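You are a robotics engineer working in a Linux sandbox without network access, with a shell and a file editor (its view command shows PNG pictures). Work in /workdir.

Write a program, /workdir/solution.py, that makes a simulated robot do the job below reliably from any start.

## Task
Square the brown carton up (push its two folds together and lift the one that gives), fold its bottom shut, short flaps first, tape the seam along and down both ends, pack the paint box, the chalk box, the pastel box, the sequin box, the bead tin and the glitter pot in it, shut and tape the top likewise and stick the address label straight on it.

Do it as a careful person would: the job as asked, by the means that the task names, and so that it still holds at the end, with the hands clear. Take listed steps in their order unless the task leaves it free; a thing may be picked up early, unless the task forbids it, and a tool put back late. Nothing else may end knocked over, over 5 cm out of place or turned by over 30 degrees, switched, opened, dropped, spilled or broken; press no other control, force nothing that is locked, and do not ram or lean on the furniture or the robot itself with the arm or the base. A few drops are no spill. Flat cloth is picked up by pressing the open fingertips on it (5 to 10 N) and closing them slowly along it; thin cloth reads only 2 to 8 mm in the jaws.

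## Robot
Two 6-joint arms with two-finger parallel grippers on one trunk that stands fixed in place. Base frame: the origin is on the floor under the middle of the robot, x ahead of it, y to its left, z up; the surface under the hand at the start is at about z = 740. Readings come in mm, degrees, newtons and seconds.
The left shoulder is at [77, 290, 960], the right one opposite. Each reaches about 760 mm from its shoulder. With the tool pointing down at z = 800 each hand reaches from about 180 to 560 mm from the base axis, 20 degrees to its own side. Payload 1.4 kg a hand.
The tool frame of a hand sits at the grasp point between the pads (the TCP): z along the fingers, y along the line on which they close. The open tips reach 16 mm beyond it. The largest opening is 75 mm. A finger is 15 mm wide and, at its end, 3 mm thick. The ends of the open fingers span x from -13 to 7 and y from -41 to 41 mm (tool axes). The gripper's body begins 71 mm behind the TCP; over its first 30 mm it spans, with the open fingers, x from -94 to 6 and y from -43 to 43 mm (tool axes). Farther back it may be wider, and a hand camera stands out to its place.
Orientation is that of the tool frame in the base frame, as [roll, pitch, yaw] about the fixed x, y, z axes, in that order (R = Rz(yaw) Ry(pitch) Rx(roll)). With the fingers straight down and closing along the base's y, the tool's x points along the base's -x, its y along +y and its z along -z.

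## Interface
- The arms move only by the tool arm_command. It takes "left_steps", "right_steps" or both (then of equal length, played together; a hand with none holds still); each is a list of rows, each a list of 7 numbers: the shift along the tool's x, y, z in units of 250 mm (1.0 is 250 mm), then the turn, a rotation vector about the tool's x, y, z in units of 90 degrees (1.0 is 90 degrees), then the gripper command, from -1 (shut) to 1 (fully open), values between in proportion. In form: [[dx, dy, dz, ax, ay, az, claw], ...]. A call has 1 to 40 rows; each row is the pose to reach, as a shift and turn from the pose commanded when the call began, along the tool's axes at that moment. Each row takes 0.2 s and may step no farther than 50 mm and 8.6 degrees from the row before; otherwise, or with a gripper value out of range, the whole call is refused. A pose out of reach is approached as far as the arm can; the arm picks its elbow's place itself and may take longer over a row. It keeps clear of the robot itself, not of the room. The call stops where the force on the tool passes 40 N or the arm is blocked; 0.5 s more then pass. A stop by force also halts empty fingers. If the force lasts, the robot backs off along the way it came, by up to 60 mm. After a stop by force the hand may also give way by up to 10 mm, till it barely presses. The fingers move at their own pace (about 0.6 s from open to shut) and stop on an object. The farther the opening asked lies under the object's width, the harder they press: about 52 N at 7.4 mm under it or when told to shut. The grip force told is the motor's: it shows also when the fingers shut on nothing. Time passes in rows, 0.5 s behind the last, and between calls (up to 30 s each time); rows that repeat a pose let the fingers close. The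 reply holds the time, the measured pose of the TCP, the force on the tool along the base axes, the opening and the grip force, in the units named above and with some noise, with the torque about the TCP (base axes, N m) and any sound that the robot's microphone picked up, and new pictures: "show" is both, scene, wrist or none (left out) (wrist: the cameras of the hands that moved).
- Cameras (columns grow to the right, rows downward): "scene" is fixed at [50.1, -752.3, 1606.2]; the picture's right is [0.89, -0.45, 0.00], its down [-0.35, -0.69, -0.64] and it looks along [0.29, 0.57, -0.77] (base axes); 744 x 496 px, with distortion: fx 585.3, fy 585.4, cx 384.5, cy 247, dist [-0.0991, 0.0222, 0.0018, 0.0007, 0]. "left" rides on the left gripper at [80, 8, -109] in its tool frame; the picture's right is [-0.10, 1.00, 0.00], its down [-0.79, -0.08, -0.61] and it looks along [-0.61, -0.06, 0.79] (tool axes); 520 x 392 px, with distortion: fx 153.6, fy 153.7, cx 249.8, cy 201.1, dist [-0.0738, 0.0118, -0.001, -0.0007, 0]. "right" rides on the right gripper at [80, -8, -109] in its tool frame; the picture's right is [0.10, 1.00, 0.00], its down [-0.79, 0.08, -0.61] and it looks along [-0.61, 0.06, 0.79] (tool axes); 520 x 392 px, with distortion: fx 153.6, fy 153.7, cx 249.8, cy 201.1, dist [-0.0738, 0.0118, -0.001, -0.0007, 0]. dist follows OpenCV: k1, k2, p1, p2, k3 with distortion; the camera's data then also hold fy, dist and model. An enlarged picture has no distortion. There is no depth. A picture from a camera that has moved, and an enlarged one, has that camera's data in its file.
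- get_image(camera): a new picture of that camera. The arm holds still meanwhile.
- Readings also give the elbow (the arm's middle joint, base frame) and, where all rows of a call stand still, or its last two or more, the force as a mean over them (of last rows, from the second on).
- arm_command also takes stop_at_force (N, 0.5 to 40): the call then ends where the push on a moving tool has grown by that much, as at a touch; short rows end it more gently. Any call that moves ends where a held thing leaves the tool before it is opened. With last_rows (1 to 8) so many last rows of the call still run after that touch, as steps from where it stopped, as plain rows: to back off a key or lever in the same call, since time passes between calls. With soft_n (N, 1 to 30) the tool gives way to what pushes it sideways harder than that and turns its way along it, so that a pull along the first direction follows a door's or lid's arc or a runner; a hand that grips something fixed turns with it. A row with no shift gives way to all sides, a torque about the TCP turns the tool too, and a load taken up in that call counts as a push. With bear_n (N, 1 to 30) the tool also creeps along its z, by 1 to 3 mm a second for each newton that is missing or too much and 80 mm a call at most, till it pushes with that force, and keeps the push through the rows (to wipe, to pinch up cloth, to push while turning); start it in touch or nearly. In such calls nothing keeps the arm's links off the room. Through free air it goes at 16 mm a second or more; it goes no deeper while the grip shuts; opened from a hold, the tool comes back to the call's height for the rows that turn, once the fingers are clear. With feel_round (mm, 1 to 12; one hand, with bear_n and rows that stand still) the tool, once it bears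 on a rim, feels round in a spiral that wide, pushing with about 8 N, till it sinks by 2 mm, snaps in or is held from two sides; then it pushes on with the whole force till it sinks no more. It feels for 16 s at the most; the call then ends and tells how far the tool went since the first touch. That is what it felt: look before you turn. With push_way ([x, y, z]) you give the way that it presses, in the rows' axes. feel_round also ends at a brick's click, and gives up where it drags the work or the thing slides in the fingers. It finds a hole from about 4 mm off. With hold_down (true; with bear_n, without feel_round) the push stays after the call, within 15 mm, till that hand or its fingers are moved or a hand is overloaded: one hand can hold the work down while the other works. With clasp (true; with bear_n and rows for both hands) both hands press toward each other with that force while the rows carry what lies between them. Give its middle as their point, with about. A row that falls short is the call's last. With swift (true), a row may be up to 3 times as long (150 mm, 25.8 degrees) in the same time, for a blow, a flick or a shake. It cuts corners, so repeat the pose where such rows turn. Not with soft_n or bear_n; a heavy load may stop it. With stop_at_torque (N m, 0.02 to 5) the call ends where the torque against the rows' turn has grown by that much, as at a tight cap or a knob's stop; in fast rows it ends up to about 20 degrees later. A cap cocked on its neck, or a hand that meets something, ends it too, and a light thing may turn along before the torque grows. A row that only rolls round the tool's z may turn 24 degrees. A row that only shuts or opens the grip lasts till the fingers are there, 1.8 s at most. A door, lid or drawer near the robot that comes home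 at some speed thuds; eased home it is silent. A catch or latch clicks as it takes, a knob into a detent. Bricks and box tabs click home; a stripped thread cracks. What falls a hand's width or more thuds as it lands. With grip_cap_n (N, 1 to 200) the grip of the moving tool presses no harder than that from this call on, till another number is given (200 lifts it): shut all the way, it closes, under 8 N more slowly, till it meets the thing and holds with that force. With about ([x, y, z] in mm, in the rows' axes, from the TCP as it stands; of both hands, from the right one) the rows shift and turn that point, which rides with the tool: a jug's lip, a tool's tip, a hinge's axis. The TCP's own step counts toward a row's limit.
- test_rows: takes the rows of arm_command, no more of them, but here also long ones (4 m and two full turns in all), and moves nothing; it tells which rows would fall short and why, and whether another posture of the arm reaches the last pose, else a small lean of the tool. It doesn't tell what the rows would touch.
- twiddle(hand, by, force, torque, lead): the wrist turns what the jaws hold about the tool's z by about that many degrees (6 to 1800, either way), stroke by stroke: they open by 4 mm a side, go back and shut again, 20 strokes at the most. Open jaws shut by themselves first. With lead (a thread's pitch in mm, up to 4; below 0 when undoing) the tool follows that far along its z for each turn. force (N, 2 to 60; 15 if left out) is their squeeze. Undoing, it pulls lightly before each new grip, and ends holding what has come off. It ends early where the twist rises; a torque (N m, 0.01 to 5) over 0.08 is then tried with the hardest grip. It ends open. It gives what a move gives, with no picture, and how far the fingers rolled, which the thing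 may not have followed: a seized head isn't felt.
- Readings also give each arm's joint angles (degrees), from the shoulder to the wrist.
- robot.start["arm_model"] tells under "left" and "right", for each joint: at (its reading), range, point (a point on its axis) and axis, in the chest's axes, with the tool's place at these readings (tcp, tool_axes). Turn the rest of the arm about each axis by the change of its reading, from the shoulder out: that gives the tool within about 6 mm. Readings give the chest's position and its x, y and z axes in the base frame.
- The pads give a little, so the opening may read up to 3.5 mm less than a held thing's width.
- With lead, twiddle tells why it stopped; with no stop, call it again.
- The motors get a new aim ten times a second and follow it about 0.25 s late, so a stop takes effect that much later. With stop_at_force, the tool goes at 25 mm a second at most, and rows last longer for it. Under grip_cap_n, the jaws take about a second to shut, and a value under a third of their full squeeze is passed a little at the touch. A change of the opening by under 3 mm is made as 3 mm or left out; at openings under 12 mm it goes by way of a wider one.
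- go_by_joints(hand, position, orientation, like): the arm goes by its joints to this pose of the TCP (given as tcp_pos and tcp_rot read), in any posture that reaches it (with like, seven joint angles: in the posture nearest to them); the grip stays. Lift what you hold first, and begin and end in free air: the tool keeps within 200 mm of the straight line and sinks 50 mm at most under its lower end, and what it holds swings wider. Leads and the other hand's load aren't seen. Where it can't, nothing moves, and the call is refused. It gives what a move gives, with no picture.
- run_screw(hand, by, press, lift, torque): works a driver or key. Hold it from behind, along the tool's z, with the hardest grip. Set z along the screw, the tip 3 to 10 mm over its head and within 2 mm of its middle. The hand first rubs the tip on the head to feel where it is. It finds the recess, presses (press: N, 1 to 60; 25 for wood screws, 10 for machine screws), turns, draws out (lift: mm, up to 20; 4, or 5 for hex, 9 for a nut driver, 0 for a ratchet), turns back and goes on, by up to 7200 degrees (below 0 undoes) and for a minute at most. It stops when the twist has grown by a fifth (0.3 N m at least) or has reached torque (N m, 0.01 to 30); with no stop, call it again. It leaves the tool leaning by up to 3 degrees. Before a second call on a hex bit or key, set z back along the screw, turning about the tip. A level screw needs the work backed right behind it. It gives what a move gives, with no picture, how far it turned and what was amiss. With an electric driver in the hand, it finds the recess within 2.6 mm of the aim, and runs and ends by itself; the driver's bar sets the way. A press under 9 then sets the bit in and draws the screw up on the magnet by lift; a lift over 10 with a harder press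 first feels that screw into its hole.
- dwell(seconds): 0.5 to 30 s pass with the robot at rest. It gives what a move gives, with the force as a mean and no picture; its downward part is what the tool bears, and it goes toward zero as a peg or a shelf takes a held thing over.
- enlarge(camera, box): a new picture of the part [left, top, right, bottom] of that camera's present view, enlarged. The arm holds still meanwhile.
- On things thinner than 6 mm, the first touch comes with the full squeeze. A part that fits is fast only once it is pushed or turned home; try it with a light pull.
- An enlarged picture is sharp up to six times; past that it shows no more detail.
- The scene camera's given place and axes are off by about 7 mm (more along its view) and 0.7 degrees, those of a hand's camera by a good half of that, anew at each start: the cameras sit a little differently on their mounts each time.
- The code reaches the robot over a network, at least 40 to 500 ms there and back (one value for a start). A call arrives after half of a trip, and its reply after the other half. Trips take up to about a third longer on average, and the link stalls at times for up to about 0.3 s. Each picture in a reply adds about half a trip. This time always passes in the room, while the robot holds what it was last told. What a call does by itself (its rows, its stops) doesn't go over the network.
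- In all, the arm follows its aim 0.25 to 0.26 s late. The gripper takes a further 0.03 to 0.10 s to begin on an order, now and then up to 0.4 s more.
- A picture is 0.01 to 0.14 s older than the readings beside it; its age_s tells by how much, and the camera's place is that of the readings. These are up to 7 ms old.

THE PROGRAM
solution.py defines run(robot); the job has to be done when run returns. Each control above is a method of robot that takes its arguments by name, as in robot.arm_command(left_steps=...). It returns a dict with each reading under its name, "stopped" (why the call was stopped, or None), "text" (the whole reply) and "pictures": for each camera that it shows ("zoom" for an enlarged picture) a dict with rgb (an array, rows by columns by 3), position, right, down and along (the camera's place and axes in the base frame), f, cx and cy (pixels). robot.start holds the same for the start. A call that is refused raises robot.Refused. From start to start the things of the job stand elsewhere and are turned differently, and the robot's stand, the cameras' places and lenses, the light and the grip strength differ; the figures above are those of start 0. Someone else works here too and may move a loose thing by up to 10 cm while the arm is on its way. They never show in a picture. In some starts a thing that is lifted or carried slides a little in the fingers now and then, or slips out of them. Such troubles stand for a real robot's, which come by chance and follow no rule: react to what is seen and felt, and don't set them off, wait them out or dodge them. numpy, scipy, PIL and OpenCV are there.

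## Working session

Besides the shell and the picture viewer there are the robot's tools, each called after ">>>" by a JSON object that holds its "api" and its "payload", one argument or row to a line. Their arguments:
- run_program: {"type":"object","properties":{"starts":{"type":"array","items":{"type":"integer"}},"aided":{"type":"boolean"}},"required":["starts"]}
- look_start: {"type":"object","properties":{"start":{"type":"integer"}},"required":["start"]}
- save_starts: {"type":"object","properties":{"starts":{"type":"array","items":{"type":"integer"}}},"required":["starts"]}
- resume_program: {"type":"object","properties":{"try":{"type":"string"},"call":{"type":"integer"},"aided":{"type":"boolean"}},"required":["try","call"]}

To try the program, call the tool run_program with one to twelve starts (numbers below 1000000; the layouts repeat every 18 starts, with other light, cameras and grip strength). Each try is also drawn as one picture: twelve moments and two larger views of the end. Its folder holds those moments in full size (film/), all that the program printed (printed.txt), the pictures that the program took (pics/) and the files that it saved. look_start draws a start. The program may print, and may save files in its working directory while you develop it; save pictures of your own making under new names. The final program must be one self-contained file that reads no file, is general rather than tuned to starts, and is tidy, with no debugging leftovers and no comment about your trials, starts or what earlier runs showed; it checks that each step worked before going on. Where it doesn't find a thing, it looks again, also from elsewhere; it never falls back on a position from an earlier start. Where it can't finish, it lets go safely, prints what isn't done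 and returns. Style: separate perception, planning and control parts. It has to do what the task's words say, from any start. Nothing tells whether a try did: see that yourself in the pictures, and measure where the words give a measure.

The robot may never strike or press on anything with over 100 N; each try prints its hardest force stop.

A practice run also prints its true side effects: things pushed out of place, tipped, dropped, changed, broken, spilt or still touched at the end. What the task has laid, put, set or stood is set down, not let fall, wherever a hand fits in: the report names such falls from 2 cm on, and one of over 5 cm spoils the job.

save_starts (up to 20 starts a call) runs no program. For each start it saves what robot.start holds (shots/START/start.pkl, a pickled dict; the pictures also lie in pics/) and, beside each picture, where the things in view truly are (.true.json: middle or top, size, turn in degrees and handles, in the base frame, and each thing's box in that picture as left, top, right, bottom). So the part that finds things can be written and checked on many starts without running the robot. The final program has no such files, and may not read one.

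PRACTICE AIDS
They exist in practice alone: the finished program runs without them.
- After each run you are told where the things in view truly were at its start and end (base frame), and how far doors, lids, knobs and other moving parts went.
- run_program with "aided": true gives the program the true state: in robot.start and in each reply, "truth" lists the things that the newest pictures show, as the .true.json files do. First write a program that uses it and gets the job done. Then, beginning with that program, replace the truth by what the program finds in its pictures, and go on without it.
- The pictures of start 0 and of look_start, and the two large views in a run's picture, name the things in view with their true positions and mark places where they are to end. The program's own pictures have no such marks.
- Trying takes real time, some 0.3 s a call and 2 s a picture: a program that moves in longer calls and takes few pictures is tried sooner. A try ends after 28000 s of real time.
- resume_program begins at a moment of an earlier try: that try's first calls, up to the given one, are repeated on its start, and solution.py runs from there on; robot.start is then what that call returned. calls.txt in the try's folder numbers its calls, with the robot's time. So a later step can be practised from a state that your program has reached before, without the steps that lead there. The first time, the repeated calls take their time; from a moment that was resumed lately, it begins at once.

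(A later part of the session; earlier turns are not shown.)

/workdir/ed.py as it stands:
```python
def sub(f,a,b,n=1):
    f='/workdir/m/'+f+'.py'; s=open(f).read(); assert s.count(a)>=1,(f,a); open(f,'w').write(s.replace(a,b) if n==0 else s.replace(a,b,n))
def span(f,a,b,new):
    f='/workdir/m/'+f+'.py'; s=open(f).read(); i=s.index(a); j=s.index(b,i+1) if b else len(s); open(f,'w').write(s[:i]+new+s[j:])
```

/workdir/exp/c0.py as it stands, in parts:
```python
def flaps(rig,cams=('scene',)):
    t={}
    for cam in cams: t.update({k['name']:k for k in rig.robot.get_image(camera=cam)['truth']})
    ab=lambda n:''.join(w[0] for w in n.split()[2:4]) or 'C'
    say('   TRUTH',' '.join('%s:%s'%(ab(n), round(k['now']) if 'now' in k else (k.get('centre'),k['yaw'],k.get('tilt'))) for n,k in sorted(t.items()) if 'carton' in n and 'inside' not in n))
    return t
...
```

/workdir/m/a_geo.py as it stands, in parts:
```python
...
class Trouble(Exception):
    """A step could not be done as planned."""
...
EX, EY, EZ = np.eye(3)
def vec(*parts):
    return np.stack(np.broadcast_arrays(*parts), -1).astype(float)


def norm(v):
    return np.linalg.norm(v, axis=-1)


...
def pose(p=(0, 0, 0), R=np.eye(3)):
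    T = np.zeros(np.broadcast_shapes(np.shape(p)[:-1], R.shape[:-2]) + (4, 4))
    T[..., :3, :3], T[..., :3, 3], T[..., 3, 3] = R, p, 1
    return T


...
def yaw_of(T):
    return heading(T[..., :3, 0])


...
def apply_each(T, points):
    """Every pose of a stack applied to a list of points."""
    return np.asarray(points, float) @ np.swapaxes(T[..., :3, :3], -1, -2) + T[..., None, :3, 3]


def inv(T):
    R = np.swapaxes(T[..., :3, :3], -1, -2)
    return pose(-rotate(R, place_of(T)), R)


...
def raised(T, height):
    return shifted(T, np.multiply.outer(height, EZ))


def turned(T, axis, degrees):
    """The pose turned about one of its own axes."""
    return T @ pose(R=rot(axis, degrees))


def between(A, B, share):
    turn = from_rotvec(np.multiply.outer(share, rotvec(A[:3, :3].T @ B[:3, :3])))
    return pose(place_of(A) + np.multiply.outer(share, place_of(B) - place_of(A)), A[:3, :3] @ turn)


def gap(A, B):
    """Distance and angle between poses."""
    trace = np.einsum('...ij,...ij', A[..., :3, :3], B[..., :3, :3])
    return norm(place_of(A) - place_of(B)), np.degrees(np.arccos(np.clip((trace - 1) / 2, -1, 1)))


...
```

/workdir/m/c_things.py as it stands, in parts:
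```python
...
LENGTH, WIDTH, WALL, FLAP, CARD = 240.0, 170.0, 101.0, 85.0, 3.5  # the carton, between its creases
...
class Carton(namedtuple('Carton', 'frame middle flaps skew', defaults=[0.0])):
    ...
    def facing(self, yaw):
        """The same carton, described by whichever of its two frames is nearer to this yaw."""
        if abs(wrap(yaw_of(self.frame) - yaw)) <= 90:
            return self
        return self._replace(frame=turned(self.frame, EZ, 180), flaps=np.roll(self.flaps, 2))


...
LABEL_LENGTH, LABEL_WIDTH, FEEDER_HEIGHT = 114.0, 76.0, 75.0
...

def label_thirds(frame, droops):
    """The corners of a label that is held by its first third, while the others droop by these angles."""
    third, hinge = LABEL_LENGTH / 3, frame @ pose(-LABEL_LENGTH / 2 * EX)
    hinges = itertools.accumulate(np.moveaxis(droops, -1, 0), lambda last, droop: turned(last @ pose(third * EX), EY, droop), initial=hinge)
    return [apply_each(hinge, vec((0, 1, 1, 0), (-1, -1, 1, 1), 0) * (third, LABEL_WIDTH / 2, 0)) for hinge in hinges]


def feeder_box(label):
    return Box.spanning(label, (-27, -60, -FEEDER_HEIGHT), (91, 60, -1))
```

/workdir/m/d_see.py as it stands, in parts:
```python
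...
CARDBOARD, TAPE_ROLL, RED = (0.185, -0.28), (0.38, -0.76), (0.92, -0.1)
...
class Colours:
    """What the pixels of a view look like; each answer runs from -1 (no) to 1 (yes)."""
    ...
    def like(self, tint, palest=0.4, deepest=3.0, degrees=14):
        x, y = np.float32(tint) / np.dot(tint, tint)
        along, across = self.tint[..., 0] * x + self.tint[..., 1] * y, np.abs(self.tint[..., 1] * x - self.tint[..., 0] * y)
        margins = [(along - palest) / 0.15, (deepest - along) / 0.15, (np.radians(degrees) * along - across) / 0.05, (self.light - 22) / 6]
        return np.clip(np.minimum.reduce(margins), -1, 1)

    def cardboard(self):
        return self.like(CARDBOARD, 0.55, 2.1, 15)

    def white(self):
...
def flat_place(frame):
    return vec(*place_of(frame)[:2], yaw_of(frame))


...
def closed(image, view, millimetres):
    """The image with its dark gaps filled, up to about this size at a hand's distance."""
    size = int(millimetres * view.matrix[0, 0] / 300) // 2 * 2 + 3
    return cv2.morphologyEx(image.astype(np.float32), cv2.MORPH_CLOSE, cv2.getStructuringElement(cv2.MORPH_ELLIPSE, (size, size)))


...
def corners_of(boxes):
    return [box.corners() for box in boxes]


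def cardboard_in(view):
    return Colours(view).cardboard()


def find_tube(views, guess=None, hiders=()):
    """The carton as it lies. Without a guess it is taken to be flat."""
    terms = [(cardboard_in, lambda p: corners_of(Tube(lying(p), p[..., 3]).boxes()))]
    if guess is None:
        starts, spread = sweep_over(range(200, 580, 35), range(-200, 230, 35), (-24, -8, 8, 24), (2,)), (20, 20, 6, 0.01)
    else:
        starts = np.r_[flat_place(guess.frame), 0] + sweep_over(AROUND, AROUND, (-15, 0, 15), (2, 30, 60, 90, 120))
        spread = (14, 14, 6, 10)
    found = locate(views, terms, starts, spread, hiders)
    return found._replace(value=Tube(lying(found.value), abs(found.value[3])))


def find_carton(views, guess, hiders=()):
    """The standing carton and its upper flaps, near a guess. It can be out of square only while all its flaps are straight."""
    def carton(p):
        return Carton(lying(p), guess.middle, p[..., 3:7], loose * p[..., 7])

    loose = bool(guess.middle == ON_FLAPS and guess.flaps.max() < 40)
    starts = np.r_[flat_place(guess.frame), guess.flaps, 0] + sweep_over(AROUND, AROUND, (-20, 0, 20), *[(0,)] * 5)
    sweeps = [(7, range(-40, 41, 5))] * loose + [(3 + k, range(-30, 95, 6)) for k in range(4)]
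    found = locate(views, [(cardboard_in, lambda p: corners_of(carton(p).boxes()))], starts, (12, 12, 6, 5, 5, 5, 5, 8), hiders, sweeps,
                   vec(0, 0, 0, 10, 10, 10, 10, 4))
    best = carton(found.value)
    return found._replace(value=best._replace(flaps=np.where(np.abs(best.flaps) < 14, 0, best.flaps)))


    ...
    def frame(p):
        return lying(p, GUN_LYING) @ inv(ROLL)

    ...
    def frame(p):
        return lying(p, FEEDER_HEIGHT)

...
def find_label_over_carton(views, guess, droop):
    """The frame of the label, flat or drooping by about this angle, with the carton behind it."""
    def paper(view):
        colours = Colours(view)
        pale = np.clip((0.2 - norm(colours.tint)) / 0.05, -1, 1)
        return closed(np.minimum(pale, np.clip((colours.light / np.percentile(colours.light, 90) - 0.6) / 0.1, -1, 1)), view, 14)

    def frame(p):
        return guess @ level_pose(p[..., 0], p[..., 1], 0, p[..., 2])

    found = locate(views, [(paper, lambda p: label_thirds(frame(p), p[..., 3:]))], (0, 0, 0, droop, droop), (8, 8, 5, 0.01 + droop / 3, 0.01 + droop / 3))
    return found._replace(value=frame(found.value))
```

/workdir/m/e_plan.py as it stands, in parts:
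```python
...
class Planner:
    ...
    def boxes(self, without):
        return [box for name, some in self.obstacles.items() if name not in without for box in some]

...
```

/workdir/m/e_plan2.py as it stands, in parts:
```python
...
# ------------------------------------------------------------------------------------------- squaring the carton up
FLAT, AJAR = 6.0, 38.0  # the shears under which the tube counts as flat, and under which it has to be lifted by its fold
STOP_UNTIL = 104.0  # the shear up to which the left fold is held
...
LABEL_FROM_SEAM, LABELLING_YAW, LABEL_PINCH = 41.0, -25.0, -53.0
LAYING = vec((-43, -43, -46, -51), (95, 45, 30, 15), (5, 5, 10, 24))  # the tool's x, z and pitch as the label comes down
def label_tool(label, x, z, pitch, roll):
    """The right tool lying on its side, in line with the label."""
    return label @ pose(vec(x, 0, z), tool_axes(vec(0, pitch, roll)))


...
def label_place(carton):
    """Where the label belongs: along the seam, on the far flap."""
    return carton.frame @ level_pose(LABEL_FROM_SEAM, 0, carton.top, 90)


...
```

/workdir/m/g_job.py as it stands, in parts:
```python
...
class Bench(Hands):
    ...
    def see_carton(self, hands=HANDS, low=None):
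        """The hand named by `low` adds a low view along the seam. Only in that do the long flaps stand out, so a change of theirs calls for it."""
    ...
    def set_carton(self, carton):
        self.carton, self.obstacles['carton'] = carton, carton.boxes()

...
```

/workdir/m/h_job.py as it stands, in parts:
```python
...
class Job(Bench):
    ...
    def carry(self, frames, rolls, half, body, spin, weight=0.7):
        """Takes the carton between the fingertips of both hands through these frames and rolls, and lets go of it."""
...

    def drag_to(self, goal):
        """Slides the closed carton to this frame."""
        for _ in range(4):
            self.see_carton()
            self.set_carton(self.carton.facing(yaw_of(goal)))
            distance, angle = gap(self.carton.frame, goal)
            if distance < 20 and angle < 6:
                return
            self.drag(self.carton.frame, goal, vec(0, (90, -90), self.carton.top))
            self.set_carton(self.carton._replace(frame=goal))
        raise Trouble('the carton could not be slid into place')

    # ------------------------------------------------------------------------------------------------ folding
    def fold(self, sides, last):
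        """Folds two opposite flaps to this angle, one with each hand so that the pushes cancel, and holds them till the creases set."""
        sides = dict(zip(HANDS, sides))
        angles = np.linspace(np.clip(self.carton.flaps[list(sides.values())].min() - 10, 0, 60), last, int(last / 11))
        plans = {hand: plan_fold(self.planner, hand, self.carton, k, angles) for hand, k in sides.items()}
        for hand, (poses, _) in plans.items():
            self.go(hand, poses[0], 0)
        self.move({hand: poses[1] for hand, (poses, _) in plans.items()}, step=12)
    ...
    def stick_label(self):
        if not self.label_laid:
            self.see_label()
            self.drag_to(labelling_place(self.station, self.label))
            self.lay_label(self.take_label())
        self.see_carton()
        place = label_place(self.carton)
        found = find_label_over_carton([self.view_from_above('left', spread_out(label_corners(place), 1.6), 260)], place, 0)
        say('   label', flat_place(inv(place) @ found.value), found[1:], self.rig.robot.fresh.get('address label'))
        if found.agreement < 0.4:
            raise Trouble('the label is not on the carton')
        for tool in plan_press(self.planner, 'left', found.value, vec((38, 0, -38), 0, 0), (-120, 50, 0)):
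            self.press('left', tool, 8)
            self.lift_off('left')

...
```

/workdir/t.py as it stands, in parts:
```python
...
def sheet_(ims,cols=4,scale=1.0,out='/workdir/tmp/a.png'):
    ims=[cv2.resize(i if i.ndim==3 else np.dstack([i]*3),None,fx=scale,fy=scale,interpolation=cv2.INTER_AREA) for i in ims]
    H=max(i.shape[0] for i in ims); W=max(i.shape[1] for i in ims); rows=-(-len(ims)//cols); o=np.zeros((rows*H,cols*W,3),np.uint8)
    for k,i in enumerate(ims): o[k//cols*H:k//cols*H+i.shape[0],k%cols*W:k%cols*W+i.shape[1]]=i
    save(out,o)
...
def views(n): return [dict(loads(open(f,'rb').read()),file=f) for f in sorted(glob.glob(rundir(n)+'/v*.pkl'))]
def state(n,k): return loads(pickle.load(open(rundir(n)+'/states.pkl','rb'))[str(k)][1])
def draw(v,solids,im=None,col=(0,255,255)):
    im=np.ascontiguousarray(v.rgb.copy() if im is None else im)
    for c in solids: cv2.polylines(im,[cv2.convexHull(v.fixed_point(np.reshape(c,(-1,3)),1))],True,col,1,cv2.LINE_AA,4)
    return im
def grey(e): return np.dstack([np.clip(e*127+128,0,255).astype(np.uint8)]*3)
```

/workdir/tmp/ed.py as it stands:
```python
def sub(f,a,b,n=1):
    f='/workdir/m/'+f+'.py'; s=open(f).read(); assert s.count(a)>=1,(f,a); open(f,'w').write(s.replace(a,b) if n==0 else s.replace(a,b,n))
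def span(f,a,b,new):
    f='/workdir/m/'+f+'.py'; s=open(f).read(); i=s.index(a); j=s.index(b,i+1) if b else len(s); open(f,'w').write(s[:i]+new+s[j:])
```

View /workdir/tmp/a.png

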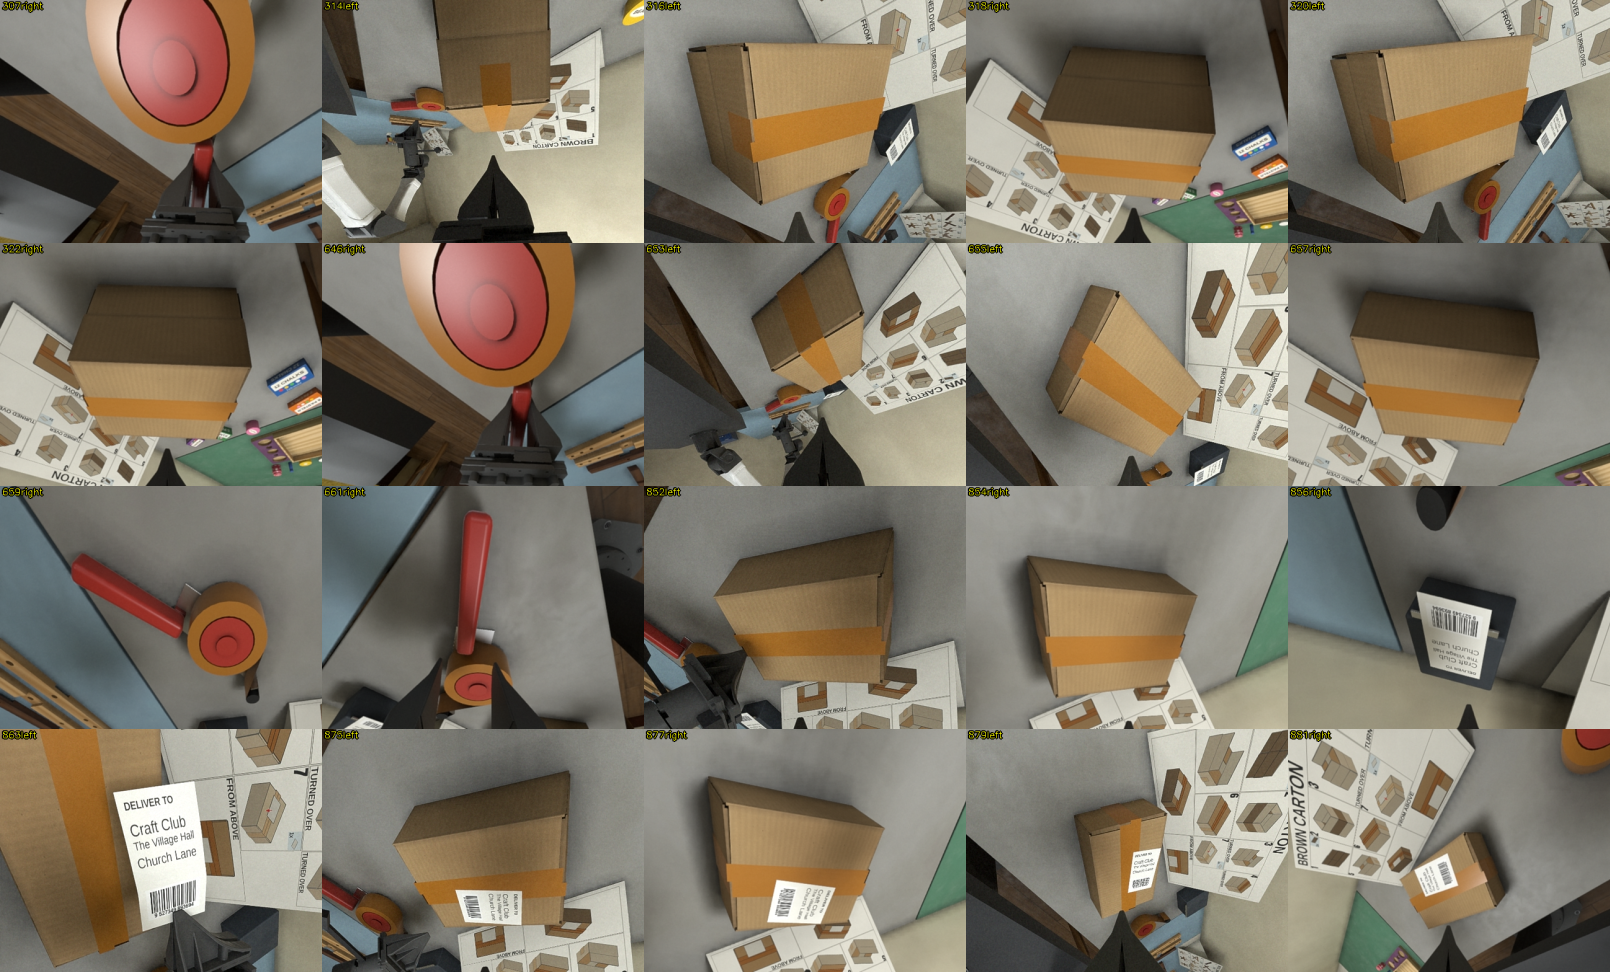

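```bash
cd /workdir && grep -n "" runs/082_start9/dev.txt | sed -n '/mv 85[4-9]/,/TROUBLE 889/p' | cut -d: -f2- | grep -v fit | cut -c1-200 | head -40
```

```text
  mv 855 r [ 599. -415.  917.] err [-1.  4.  2.] 0d F [-2.  1. -2.] w [0. 0. 0.] o 0.0
  SEE 856 label [ 647.9 -459.    -0.2] err [-5.1  1.  -0.2]
  mv 857 r [ 569. -458.  838.] err [2. 1. 4.] 0d F [0. 1. 1.] w [0. 0. 0.] o 30.0
  mv 858 r [ 607. -458.  807.] err [-1.  1.  1.] 0d F [-4.  1.  1.] w [0. 0. 0.] o 30.0
  mv 859 r [ 611. -460.  823.] err [ 3. -1. 18.] 3d F [-3. -0.  3.] w [0. 0. 0.] o 0.2
  mv 860 r [ 605. -457.  872.] err [-3.  2. -4.] 1d F [ 0.  0. -1.] w [0. 0. 0.] o 0.2
  mv 861 r [ 469. -108.  944.] err [ 3. -1.  4.] 1d F [-0. -0.  1.] w [0. 0. 0.] o 0.2
  mv 862 l [ 408.  -31. 1074.] err [0. 1. 2.] 0d F [-2.  3. -3.] w [0. 0. 0.] o 0.0
   held [11.4  3.7  5.4] (0.9531819447473496, 0.9564264739219506) {'name': 'address label', 'centre': [483.0, -71.0, 930.0], 'size': [76.0, 114.0, 0.0], 'yaw': -21.0, 'tilt': 22, 'foot_top_z': [912.0,
  mv 864 l [487. -48. 941.] err [0. 1. 4.] 1d F [-0. -1.  2.] w [0. 0. 0.] o 0.0
  mv 865 r [ 459. -117.  892.] err [-3.  1.  1.] 0d F [-1.  0.  2.] w [0. 0. 0.] o 0.2
  mv 866 r [ 457. -124.  854.] err [-1.  2. -1.] 1d F [-0.  1. -1.] w [0. 0. 0.] o 0.2
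  mv 867 l [488. -49. 886.] err [ 1. -0.  5.] 0d F [-0.  0.  1.] w [0. 0. 0.] o 0.0
  mv 868 l [489. -50. 858.] err [ 2. -2.  6.] 0d F [ 1. -1.  1.] w [0. 0. 0.] o 0.0
  mv 869 l [482. -43. 843.] err [-5.  5. -3.] 2d F [-3.  2.  8.] w [ 0.  0. -8.] o 0.0
  mv 870 r [ 458. -125.  855.] err [0. 1. 0.] 1d F [ 1.  0. -1.] w [0. 0. 0.] o 12.2
  mv 871 r [ 432. -178.  907.] err [-1.  2. -3.] 1d F [-0.  0. -0.] w [0. 0. 0.] o 12.2
  mv 872 l [487. -48. 877.] err [-0.  0. -5.] 0d F [-1.  1. -2.] w [0. 0. 0.] o 0.0
  mv 873 r [ 432. -178.  908.] err [-1.  2. -2.] 0d F [ 1. -0. -1.] w [0. 0. 0.] o 0.0
  mv 874 l [ 352.   41. 1070.] err [ 4.  1. -1.] 0d F [-1.  1. -1.] w [0. 0. 0.] o 0.0
  mv 876 r [ 347. -165. 1069.] err [-0. -2. -1.] 0d F [ 4. -0.  2.] w [0. 0. 0.] o 0.0
  mv 878 l [ 361.  135. 1096.] err [ 2. -1. -0.] 0d F [1. 0. 2.] w [0. 0. 0.] o 0.0
  mv 880 r [ 353. -214. 1090.] err [-0.  1. -1.] 1d F [2. 0. 1.] w [0. 0. 0.] o 0.0
  mv 882 l [ 231.   42. 1078.] err [0. 0. 1.] 1d F [ 1. -0.  1.] w [0. 0. 0.] o 0.0
  mv 884 r [ 226. -149. 1086.] err [ 1. -1. -1.] 0d F [ 0. -1.  1.] w [0. 0. 0.] o 0.0
  mv 886 l [ 294.   92. 1153.] err [ 0. -1. -1.] 0d F [ 0. -1. -0.] w [0. 0. 0.] o 0.0
  mv 888 r [ 277. -170. 1147.] err [ 0. -0. -1.] 0d F [0. 2. 3.] w [0. 0. 0.] o 0.0
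  TROUBLE 889 the carton was not found 5 ['attempt:2027', 'stick_label:2464', 'g:2588', 'see_carton:1941', 'see:1928']
```

```bash
cd /workdir && cat m/f_control.py
```

```text
# ======================================================================================================= control
class Arm:
    """What is known of one arm. `tool` and `goal` are true poses; `read` and `sent` are in the motors' terms."""

    def __init__(self, hand):
        self.hand, self.load, self.wrench, self.adrift = hand, NO_LOAD, np.zeros(6), True
        self.q = self.read = self.tool = self.goal = self.sent = self.opening = self.asked_opening = self.force = self.taken_at = None

    def balls(self, opening=None, loaded=True):
        own = hand_balls(self.opening if opening is None else opening)
        return np.vstack([own[:-CAMERA_BALLS], self.load.balls[:None if loaded else 0], own[-CAMERA_BALLS:]])

    @property
    def tip(self):
        return apply(self.tool, FINGERTIP)

    @property
    def idle(self):
        return self.load.weight == 0 and not self.wrench.any() and self.opening < self.asked_opening + 1.2


class Rig:
    """Moves the arms along paths of true poses and forces, and takes pictures with their cameras."""
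    MOST_ROWS, LONGEST_STEP, WIDEST_TURN = 40, 48.0, 8.3

    def __init__(self, robot):
        self.robot, self.calibration, self.heard = robot, Calibration(), ''
        self.arms = {hand: Arm(hand) for hand in HANDS}
        self.take_in(robot.start)
        self.lenses = {hand: Lens(robot.start['pictures'][hand], self.arms[hand].read) for hand in HANDS}
        for arm in self.arms.values():
            arm.goal, arm.sent, arm.asked_opening = arm.tool, arm.read, arm.opening

    def take_in(self, reply):
        for hand, arm in self.arms.items():
            if f'{hand}_tcp_pos' in reply:
                arm.read = pose(reply[f'{hand}_tcp_pos'], Rotation.from_euler('xyz', reply[f'{hand}_tcp_rot'], degrees=True).as_matrix())
                arm.q = inverse(hand, arm.read)[0]
                arm.tool = self.calibration.tool(hand, arm.q)
                arm.opening = float(reply[f'{hand}_opening'])
                arm.force = np.array(reply.get(f'{hand}_mean force', reply[f'{hand}_wrist_force']), float)
        self.heard += ''.join(line for line in reply.get('text', '').splitlines() if line.startswith('heard'))
        misses = np.array(re.findall(r'short by ([\d.]+) mm and ([\d.]+) degrees', reply.get('text', '')), float)
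        if 'out of reach' in reply.get('text', ''):
            for hand, arm in self.arms.items():
                arm.adrift |= f'{hand} hand out of reach' in reply['text']
            if not len(misses) or np.any(misses > (8, 3)):
                return reply.get('stopped') or 'out of reach'
        return reply.get('stopped')

    def recalibrate(self, calibration):
        self.calibration = calibration
        for hand, arm in self.arms.items():
            arm.tool = arm.goal = calibration.tool(hand, arm.q)

    def commands(self, hand, path):
        """The poses to ask for: beyond the path by as much as the soft joints give under its forces and the load."""
        load = self.arms[hand].load
        wrenches = path.wrenches + Path.through(path.poses, EZ * load.weight, load.centre).wrenches
        q, _ = self.calibration.readings(hand, path.poses)
        q = q + np.degrees(np.einsum('kij,kj->ki', jacobian(hand, q), wrenches) / STIFFNESS)
        return forward(hand, np.clip(q, JOINT_RANGE[:, 0] + (1, 1, 18, 1, 2, 1), JOINT_RANGE[:, 1] - (1, 1, 1, 1, 2, 1)))

    def move(self, paths, step=33.0, turn=6.8, hold=0, opening=None, **options):
        """Plays paths of equal length, one a hand, and tells why that was stopped, or None."""
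        def counts(paths, step, turn):
            gaps = [gap(path.poses[:-1], path.poses[1:]) for path in paths]
            return np.ceil(np.max([np.maximum(distances / step, angles / turn) for distances, angles in gaps], 0) + 1e-6).astype(int)

        def asked(hand):
            return Path.through(np.concatenate([self.arms[hand].sent[None], self.commands(hand, rows[hand].part(1))]))

        rows = {}
        for hand, path in paths.items():
            arm = self.arms[hand]
            rows[hand] = Path(arm.goal[None], arm.wrench[None]).then(path if isinstance(path, Path) else Path.through(path))
            if opening is not None:
                arm.asked_opening = opening
        cuts = counts([*rows.values(), *map(asked, rows)], 1.1 * step, 1.1 * turn)
        rows = {hand: path.divided(cuts) for hand, path in rows.items()}
        commands = {hand: asked(hand) for hand in rows}
        cuts = counts(commands.values(), self.LONGEST_STEP, self.WIDEST_TURN)
        order = np.r_[1:cuts.sum() + 1, [cuts.sum()] * hold].astype(int)
        rows, commands = ({hand: path.divided(cuts) for hand, path in some.items()} for some in (rows, commands))
        for first in range(0, len(order), self.MOST_ROWS):
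            some = order[first:first + self.MOST_ROWS]
            stopped = self.send({hand: path.poses[some] for hand, path in commands.items()}, options)
            for hand, path in rows.items():
                arm = self.arms[hand]
                if stopped:
                    arm.goal, arm.sent, arm.wrench, arm.adrift = arm.tool, arm.read, np.zeros(6), True
                else:
                    arm.goal, arm.sent, arm.wrench = path.poses[some[-1]], commands[hand].poses[some[-1]], path.wrenches[some[-1]]
            if stopped:
                return stopped
        return None

    def send(self, commands, options):
        steps = {}
        for hand, poses in commands.items():
            local = inv(self.arms[hand].sent) @ poses
            claw = np.full(len(poses), np.clip(2 * self.arms[hand].asked_opening / FULL_OPENING - 1, -1, 1))
            steps[f'{hand}_steps'] = np.column_stack([place_of(local) / 250, rotvec(local[:, :3, :3]) / 90, claw]).tolist()
        return self.take_in(self.robot.arm_command(**steps, **options))

    def anchor(self, hand):
        """In free air: makes the robot's commanded pose the one that is meant, where a stop may have parted them."""
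        arm = self.arms[hand]
        distance, angle = gap(arm.read, arm.sent)
        if arm.adrift or distance > 9 or angle > 3.5:
            sent = self.commands(hand, Path.through(arm.goal))[0]
            angles = Rotation.from_matrix(sent[:3, :3]).as_euler('xyz', degrees=True)
            try:
                arm.adrift = bool(self.take_in(self.robot.go_by_joints(hand=hand, position=place_of(sent).tolist(), orientation=angles.tolist())))
            except self.robot.Refused:
                return
            arm.sent = arm.read if arm.adrift else sent
            self.wait(0.6)

    def wait(self, seconds):
        self.take_in(self.robot.dwell(seconds=seconds))

    def grip(self, hand, opening, **options):
        """Sets the fingers and tells the opening that they come to."""
        arm = self.arms[hand]
        self.move({hand: Path(arm.goal[None], arm.wrench[None])}, hold=3, opening=opening, **options)
        return arm.opening

    def look(self, hand, points):
        """A picture from the hand's camera, enlarged to these points."""
        lens, arm = self.lenses[hand], self.arms[hand]
        box = lens.box_around(apply_each(inv(arm.tool), points))
        picture = self.robot.enlarge(camera=hand, box=box)['pictures']['zoom']
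        second = self.arms[OTHER[hand]]
        own = arm.balls(loaded=False)[:-CAMERA_BALLS]
        screens = [(apply_each(arm.tool, own[:, :3]), own[:, 3]),
                   arm_balls(second.hand, inverse(second.hand, second.tool)[0], second.balls(loaded=False))]
        return View(picture, hand, lens, self.calibration, screens)


class Tracker:
    """Keeps a point of a tool on its way against unknown forces, with a force that it sums up from the point's errors.

    Where the point presses on a surface, an error that way tells where the surface is, and the way is shifted instead.
    """

    def __init__(self, arm, point=FINGERTIP, gain=0.5, limit=7.0):
        self.arm, self.point, self.gain, self.limit = arm, point, gain, limit
        self.trim, self.shift, self.pressing, self.force = np.zeros((4, 3))

    def path(self, poses, force, pressing=(0, 0, 0)):
        """`pressing` is the direction in which the point presses on a surface, if it does. The trim turns with the force."""
        self.trim = self.trim + np.cross(np.cross(unit(self.force), unit(force)), self.trim)
        self.pressing, self.force = unit(pressing), force
        self.trim = self.across(self.trim)
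        return Path.through(shifted(poses, self.shift), force + self.trim, self.point)

    def across(self, v):
        return v - self.pressing * (self.pressing @ v)

    def learn(self):
        """Takes the present error into account and tells how large it is."""
        error = apply(self.arm.goal, self.point) - apply(self.arm.tool, self.point)
        push = self.gain * point_stiffness(self.arm.hand, self.arm.q, self.point) @ self.across(error)
        self.trim = capped(self.across(self.trim + push), self.limit)
        self.shift = capped(self.shift - 0.8 * (error - self.across(error)), 18)
        return norm(error)
```

```bash
cd /workdir && ./py - <<'E'
from ed import *
sub('e_plan2','FLAT, AJAR = 6.0, 38.0','FLAT, AJAR = 6.0, 22.0')
# --- slide the closed carton by its short walls
span('h_job','    def drag_to(self, goal):','    # ------------------------------------------------------------------------------------------------ folding','''    def slide_to(self, goal):
        """Slides the closed carton to this frame, clasped by its short walls."""
        size, height = vec(WIDTH + CARD, LENGTH + CARD) / 2, 80.0
        for _ in range(4):
            self.see_carton()
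            self.set_carton(self.carton.facing(yaw_of(goal)))
            distance, angle = gap(self.carton.frame, goal)
            if distance < 20 and angle < 6:
                return
            frames = raised(between(self.carton.frame, goal, np.r_[0, np.linspace(0, 1, 7)]), height)
            if self.carry(frames, np.zeros(8), size[1], ((*-size, -height), (*size, self.carton.top - height)), 0, 0):
                self.set_carton(self.carton._replace(frame=goal))
        raise Trouble('the carton could not be slid into place')

''')
sub('h_job','self.drag_to(labelling_place','self.slide_to(labelling_place')
# --- tape counts as carton once it is closed
sub('d_see','''    def cardboard(self):
        return self.like(CARDBOARD, 0.55, 2.1, 15)
''','''    def cardboard(self, taped=False):
        return self.like(CARDBOARD, 0.55, 3.2 if taped else 2.1, 15)
''')
sub('d_see','''def cardboard_in(view):
    return Colours(view).cardboard()


''','')
sub('d_see','terms = [(cardboard_in, lambda p: corners_of(Tube','terms = [(lambda view: Colours(view).cardboard(), lambda p: corners_of(Tube')
sub('d_see','''    found = locate(views, [(cardboard_in, lambda p: corners_of(carton(p).boxes()))], starts, (12, 12, 6, 5, 5, 5, 5, 8), hiders, sweeps,
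                   vec(0, 0, 0, 10, 10, 10, 10, 4))
''','''    terms = [(lambda view: Colours(view).cardboard(taped=guess.flaps.min() > 70), lambda p: corners_of(carton(p).boxes()))]
    found = locate(views, terms, starts, (12, 12, 6, 5, 5, 5, 5, 8), hiders, sweeps, vec(0, 0, 0, 10, 10, 10, 10, 4))
''')
# --- label with three droops
span('c_things','def label_thirds','def feeder_box','''def label_thirds(frame, droops):
    """The corners of the thirds of a label that is held by one end; each third droops from the one before by one of these angles."""
    third, hinge, corners = LABEL_LENGTH / 3, frame @ pose(-LABEL_LENGTH / 2 * EX), []
    for droop in np.moveaxis(droops, -1, 0):
        hinge = turned(hinge, EY, droop)
        corners.append(apply_each(hinge, vec((0, 1, 1, 0), (-1, -1, 1, 1), 0) * (third, LABEL_WIDTH / 2, 0)))
        hinge = hinge @ pose(third * EX)
    return corners


''')
sub('d_see','''    found = locate(views, [(paper, lambda p: label_thirds(frame(p), p[..., 3:]))], (0, 0, 0, droop, droop), (8, 8, 5, 0.01 + droop / 3, 0.01 + droop / 3))
''','''    start, spread = vec(0, 0, 0, *[droop] * 3), vec(8, 8, 5, *[0.01 + droop / 2] * 3)
    found = locate(views, [(paper, lambda p: label_thirds(frame(p), p[..., 3:]))], start, spread)
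''')
E
cat id; sed -n 1,80p ideal.py 2>/dev/null | head -90; ./py - <<'E'
from t import *
v=[v for v in views((82,9)) if v['file'].endswith('863.pkl')][0]
print(v['truth'].get('address label'))
job=state((82,9),'e')[0]
import __main__
place=label_place(job.carton); print(flat_place(place))
roll=90
for roll in (90,-90):
  tool=label_tool(place,*LAYING.T,roll)[0]; held=inv(label_tool(pose(),LABEL_PINCH,0,0,roll))
  g=tool@held; print(g[:3,3],g[:3,0])
def paper(view):
        colours = Colours(view)
        pale = np.clip((0.2 - norm(colours.tint)) / 0.05, -1, 1)
        return closed(np.minimum(pale, np.clip((colours.light / np.percentile(colours.light, 90) - 0.6) / 0.1, -1, 1)), view, 14)
_l=locate
def locate(*a,**k):
    f=_l(*a,**k); print(f); global P; P=f.value; return f
f=find_label_over_carton([v['view']],g,10)
sheet_([draw(v['view'],label_thirds(f.value,P[3:])),grey(paper(v['view']))],2,1)
E
```

```text
#!/bin/bash
# ./id layoutsA layoutsB [until]
cd /workdir; timeout 560 ./py ideal.py $1 $3 > tmp/i1.txt 2>&1 & timeout 560 ./py ideal.py $2 $3 > tmp/i2.txt 2>&1; wait; cut -c1-220 tmp/i1.txt tmp/i2.txt
# offline: the whole job in an ideal world, to see whether everything can be planned
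exec(open("/workdir/t.py").read())
import traceback
src=open('/workdir/dry2.py').read()
L=pickle.load(open('/workdir/tmp/layouts.pkl','rb'))
_d=lambda *a:None
def say(*a):
    if a[0] in ("   stage",) or a[0]=="   pick" and a[1]<0: print(STEP,*a)
class Fake:
    n=0; fresh={}
    class Refused(Exception): pass
    def __init__(s,n):
        s.start=pickle.load(open(f'/workdir/shots/{n}/start.pkl','rb')); s.T={}; s.o={'left':75,'right':75}; s.m={}; s.calls=s.pics=s.rows=0; s.width=None
        for h in s.o: s.T[h]=pose(s.start[h+'_tcp_pos'],Rotation.from_euler('xyz',s.start[h+'_tcp_rot'],degrees=True).as_matrix()); s.m[h]=inv(s.T[h])@camera_pose(s.start['pictures'][h])
    def r(s):
        d=dict(stopped=None,text='t: 0',t=0); s.calls+=1
        for h,T in s.T.items():
            a=s.job.arms[h]; T=s.real.get(h,T) if hasattr(s,'real') else T
            d.update({h+'_tcp_pos':T[:3,3],h+'_tcp_rot':Rotation.from_matrix(T[:3,:3]).as_euler('xyz',degrees=True),h+'_wrist_force':[0,0,0],h+'_opening':s.o[h]})
        return d
    def arm_command(s,**k):
        for h in s.T:
            if h+'_steps' in k:
                w=np.array(k[h+'_steps']); P=pose(w[:,:3]*250,from_rotvec(w[:,3:6]*90)); d,a=gap(np.concatenate([pose()[None],P[:-1]]),P); s.rows+=len(w)
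                if d.max()>50 or a.max()>8.6 or len(w)>40: print('ROW TOO LONG',d.max(),a.max(),len(w),STEP)
                s.T[h]=s.T[h]@P[-1]; s.o[h]=max(37.5*(w[-1,6]+1),s.width(h))
        return s.r()
    def go_by_joints(s,hand,position,orientation,**k): return s.r()
    def __getattr__(s,n):
        if n=='real': raise AttributeError
        return lambda **k:s.r()
def world(n):
    global find_label_over_carton,find_tube,find_carton,find_gun,find_label,find_good,find_grip,STEP
    t=L[n]; R=Fake(n); job=R.job=Job(R); F=lambda v:Found(v,1,1); P=lambda k,z,d=0:level_pose(*t[k]['centre'][:2],z,t[k]['yaw']+d)
    tube=Tube(P('brown carton',TABLE,90),2); gun=P('red tape gun',TABLE+GUN_LYING)@pose((141.5,-50.5,0))
    find_tube=lambda v,g=None,h=():F(g or tube); find_carton=lambda v,g,h=():F(g); find_gun=lambda v,g=None,h=():F(gun if g is None else g)
    find_label=lambda v,g=None,h=():F(P('address label',815,90)); find_good=lambda v,good,guess=None,reach=0,hiders=():F(P(good.name,TABLE) if guess is None else guess)
    find_label_over_carton=lambda v,g,d:F(g)
    find_grip=lambda v,tool,g:g
    def look(hand,points): R.pics+=1
    job.rig.look=look
    def width(h):
        a=job.arms[h]; p=place_of(a.goal); c=[0]
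        if a.load.weight and R.o[h]>0: return R.o[h] if a.asked_opening==0 else 0
        if h=='right' and job.gun is not None and norm(apply(inv(job.gun),p)-(-192,32.5,0))<15: c.append(21)
        c+=[g.size[1 if g.round or abs(f[:3,1]@a.goal[:3,1])>0.7 else 0]-1 for g,f in job.goods.items() if h=='left' and job.obstacles[g.name] and norm(p-place_of(f))<45]
        if job.carton is not None and any(job.carton.flap_box(k).distance(p[None])[0]<2 for k in(1,3)): c.append(3)
        if job.label is not None and hasattr(job,'pinch'): c.append(0.3)
        return max(c)
    R.width=width
    mv=job.rig.move
    def ideal_move(paths,**o):
        s=mv(paths,**o)
        for h in paths: a=job.arms[h]; a.read=a.sent
        for h,a in job.arms.items(): a.tool=a.goal
        return s
    job.rig.move=ideal_move
    edge=SHEETS[n]; job.sheet=sheet_plane(*edge); job.obstacles['sheet']=sheet_boxes(job.sheet); job.obstacles['unknown']=[block((140,-900,TABLE),(1200,900,850))]
    for a in job.arms.values(): a.adrift=False
    return job,R
SHEETS=pickle.load(open('/workdir/tmp/sheets.pkl','rb'))
_solve=Planner.solve; MARG={}
def solve(self,gauge,build,centre,spread,what,cost=None,least=-3.0):
    b,P=_solve(self,gauge,build,centre,spread,what,cost,-99); q,room=inverse(gauge.hand,P); m=(room.min()-4,gauge(q).min())
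    if min(m)<least:
        try: b,P=_solve(self,gauge,build,centre,spread,what,cost,least); q,room=inverse(gauge.hand,P); m=(room.min()-4,gauge(q).min())
        except Trouble: pass
    if min(m)<LIM: print('   ',STEP,gauge.hand[0],what,'room %.0f@%d free %.0f@%d'%(m[0],room.argmin(),m[1],gauge(q).argmin()),b.round(),q[room.argmin()].round() if m[0]<0 else '')
    return b,P
Planner.solve=solve; LIM=float(os.environ.get('LIM',-1))
if __name__=='__main__':
    for n in map(int,sys.argv[1].split(',')):
        job,R=world(n); t0=time.time(); print('layout',n)
        for STEP,(name,f) in list(enumerate(job.steps()))[1:int(sys.argv[2]) if len(sys.argv)>2 else None]:
            try: f()
            except Exception as e: print('  FAIL',STEP,name,repr(e),[ (x.name,x.lineno) for x in traceback.extract_tb(e.__traceback__)][1:]); break
        print('  station',job.station,'calls',R.calls,'rows',R.rows,'pics',R.pics,'%.0fs'%(time.time()-t0))
{'name': 'address label', 'centre': [483.0, -71.0, 930.0], 'size': [76.0, 114.0, 0.0], 'yaw': -21.0, 'tilt': 22, 'foot_top_z': [912.0, 948.0]}
[474.9 -81.3  70.2]
[478.2 -72.1 936.9] [ 0.3  0.9 -0.1]
[478.2 -72.1 936.9] [ 0.3  0.9 -0.1]Traceback (most recent call last):
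  File "<stdin>", line 19, in <module>
NameError: name 'P' is not defined
```

View /workdir/tmp/a.png

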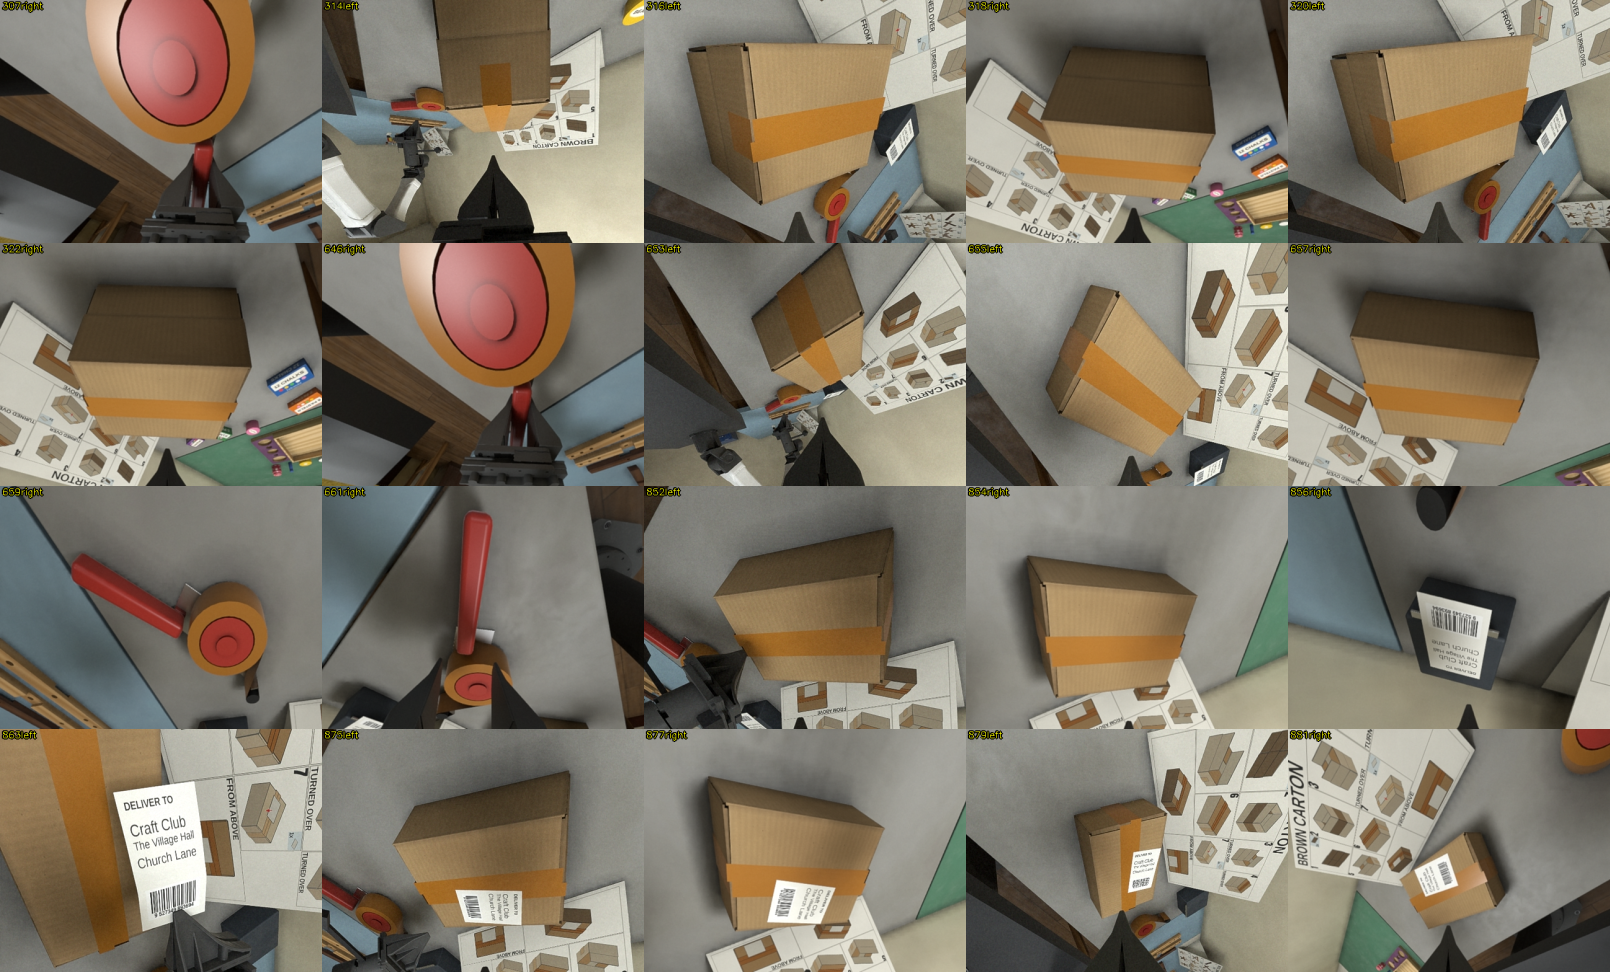

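```bash
cd /workdir && ./py - <<'E'
import t
from t import *
v=[v for v in views((82,9)) if v['file'].endswith('863.pkl')][0]
job=state((82,9),'e')[0]
place=label_place(job.carton); roll=90
tool=label_tool(place,*LAYING.T,roll)[0]; held=inv(label_tool(pose(),LABEL_PINCH,0,0,roll))
g=tool@held
def paper(view):
        colours = Colours(view)
        pale = np.clip((0.2 - norm(colours.tint)) / 0.05, -1, 1)
        return closed(np.minimum(pale, np.clip((colours.light / np.percentile(colours.light, 90) - 0.6) / 0.1, -1, 1)), view, 14)
_l=locate
def loc(*a,**k):
    f=_l(*a,**k); print(f); global P; P=f.value; return f
t.locate=loc
f=find_label_over_carton([v['view']],g,10)
sheet_([draw(v['view'],label_thirds(f.value,P[3:])),grey(paper(v['view']))],2,1)
E
```

```text
Found(value=array([ 9.7,  0.1,  3.8, -8.3,  7.3,  4.9]), agreement=0.9715210425444086, shown=0.9531728456406767)
```

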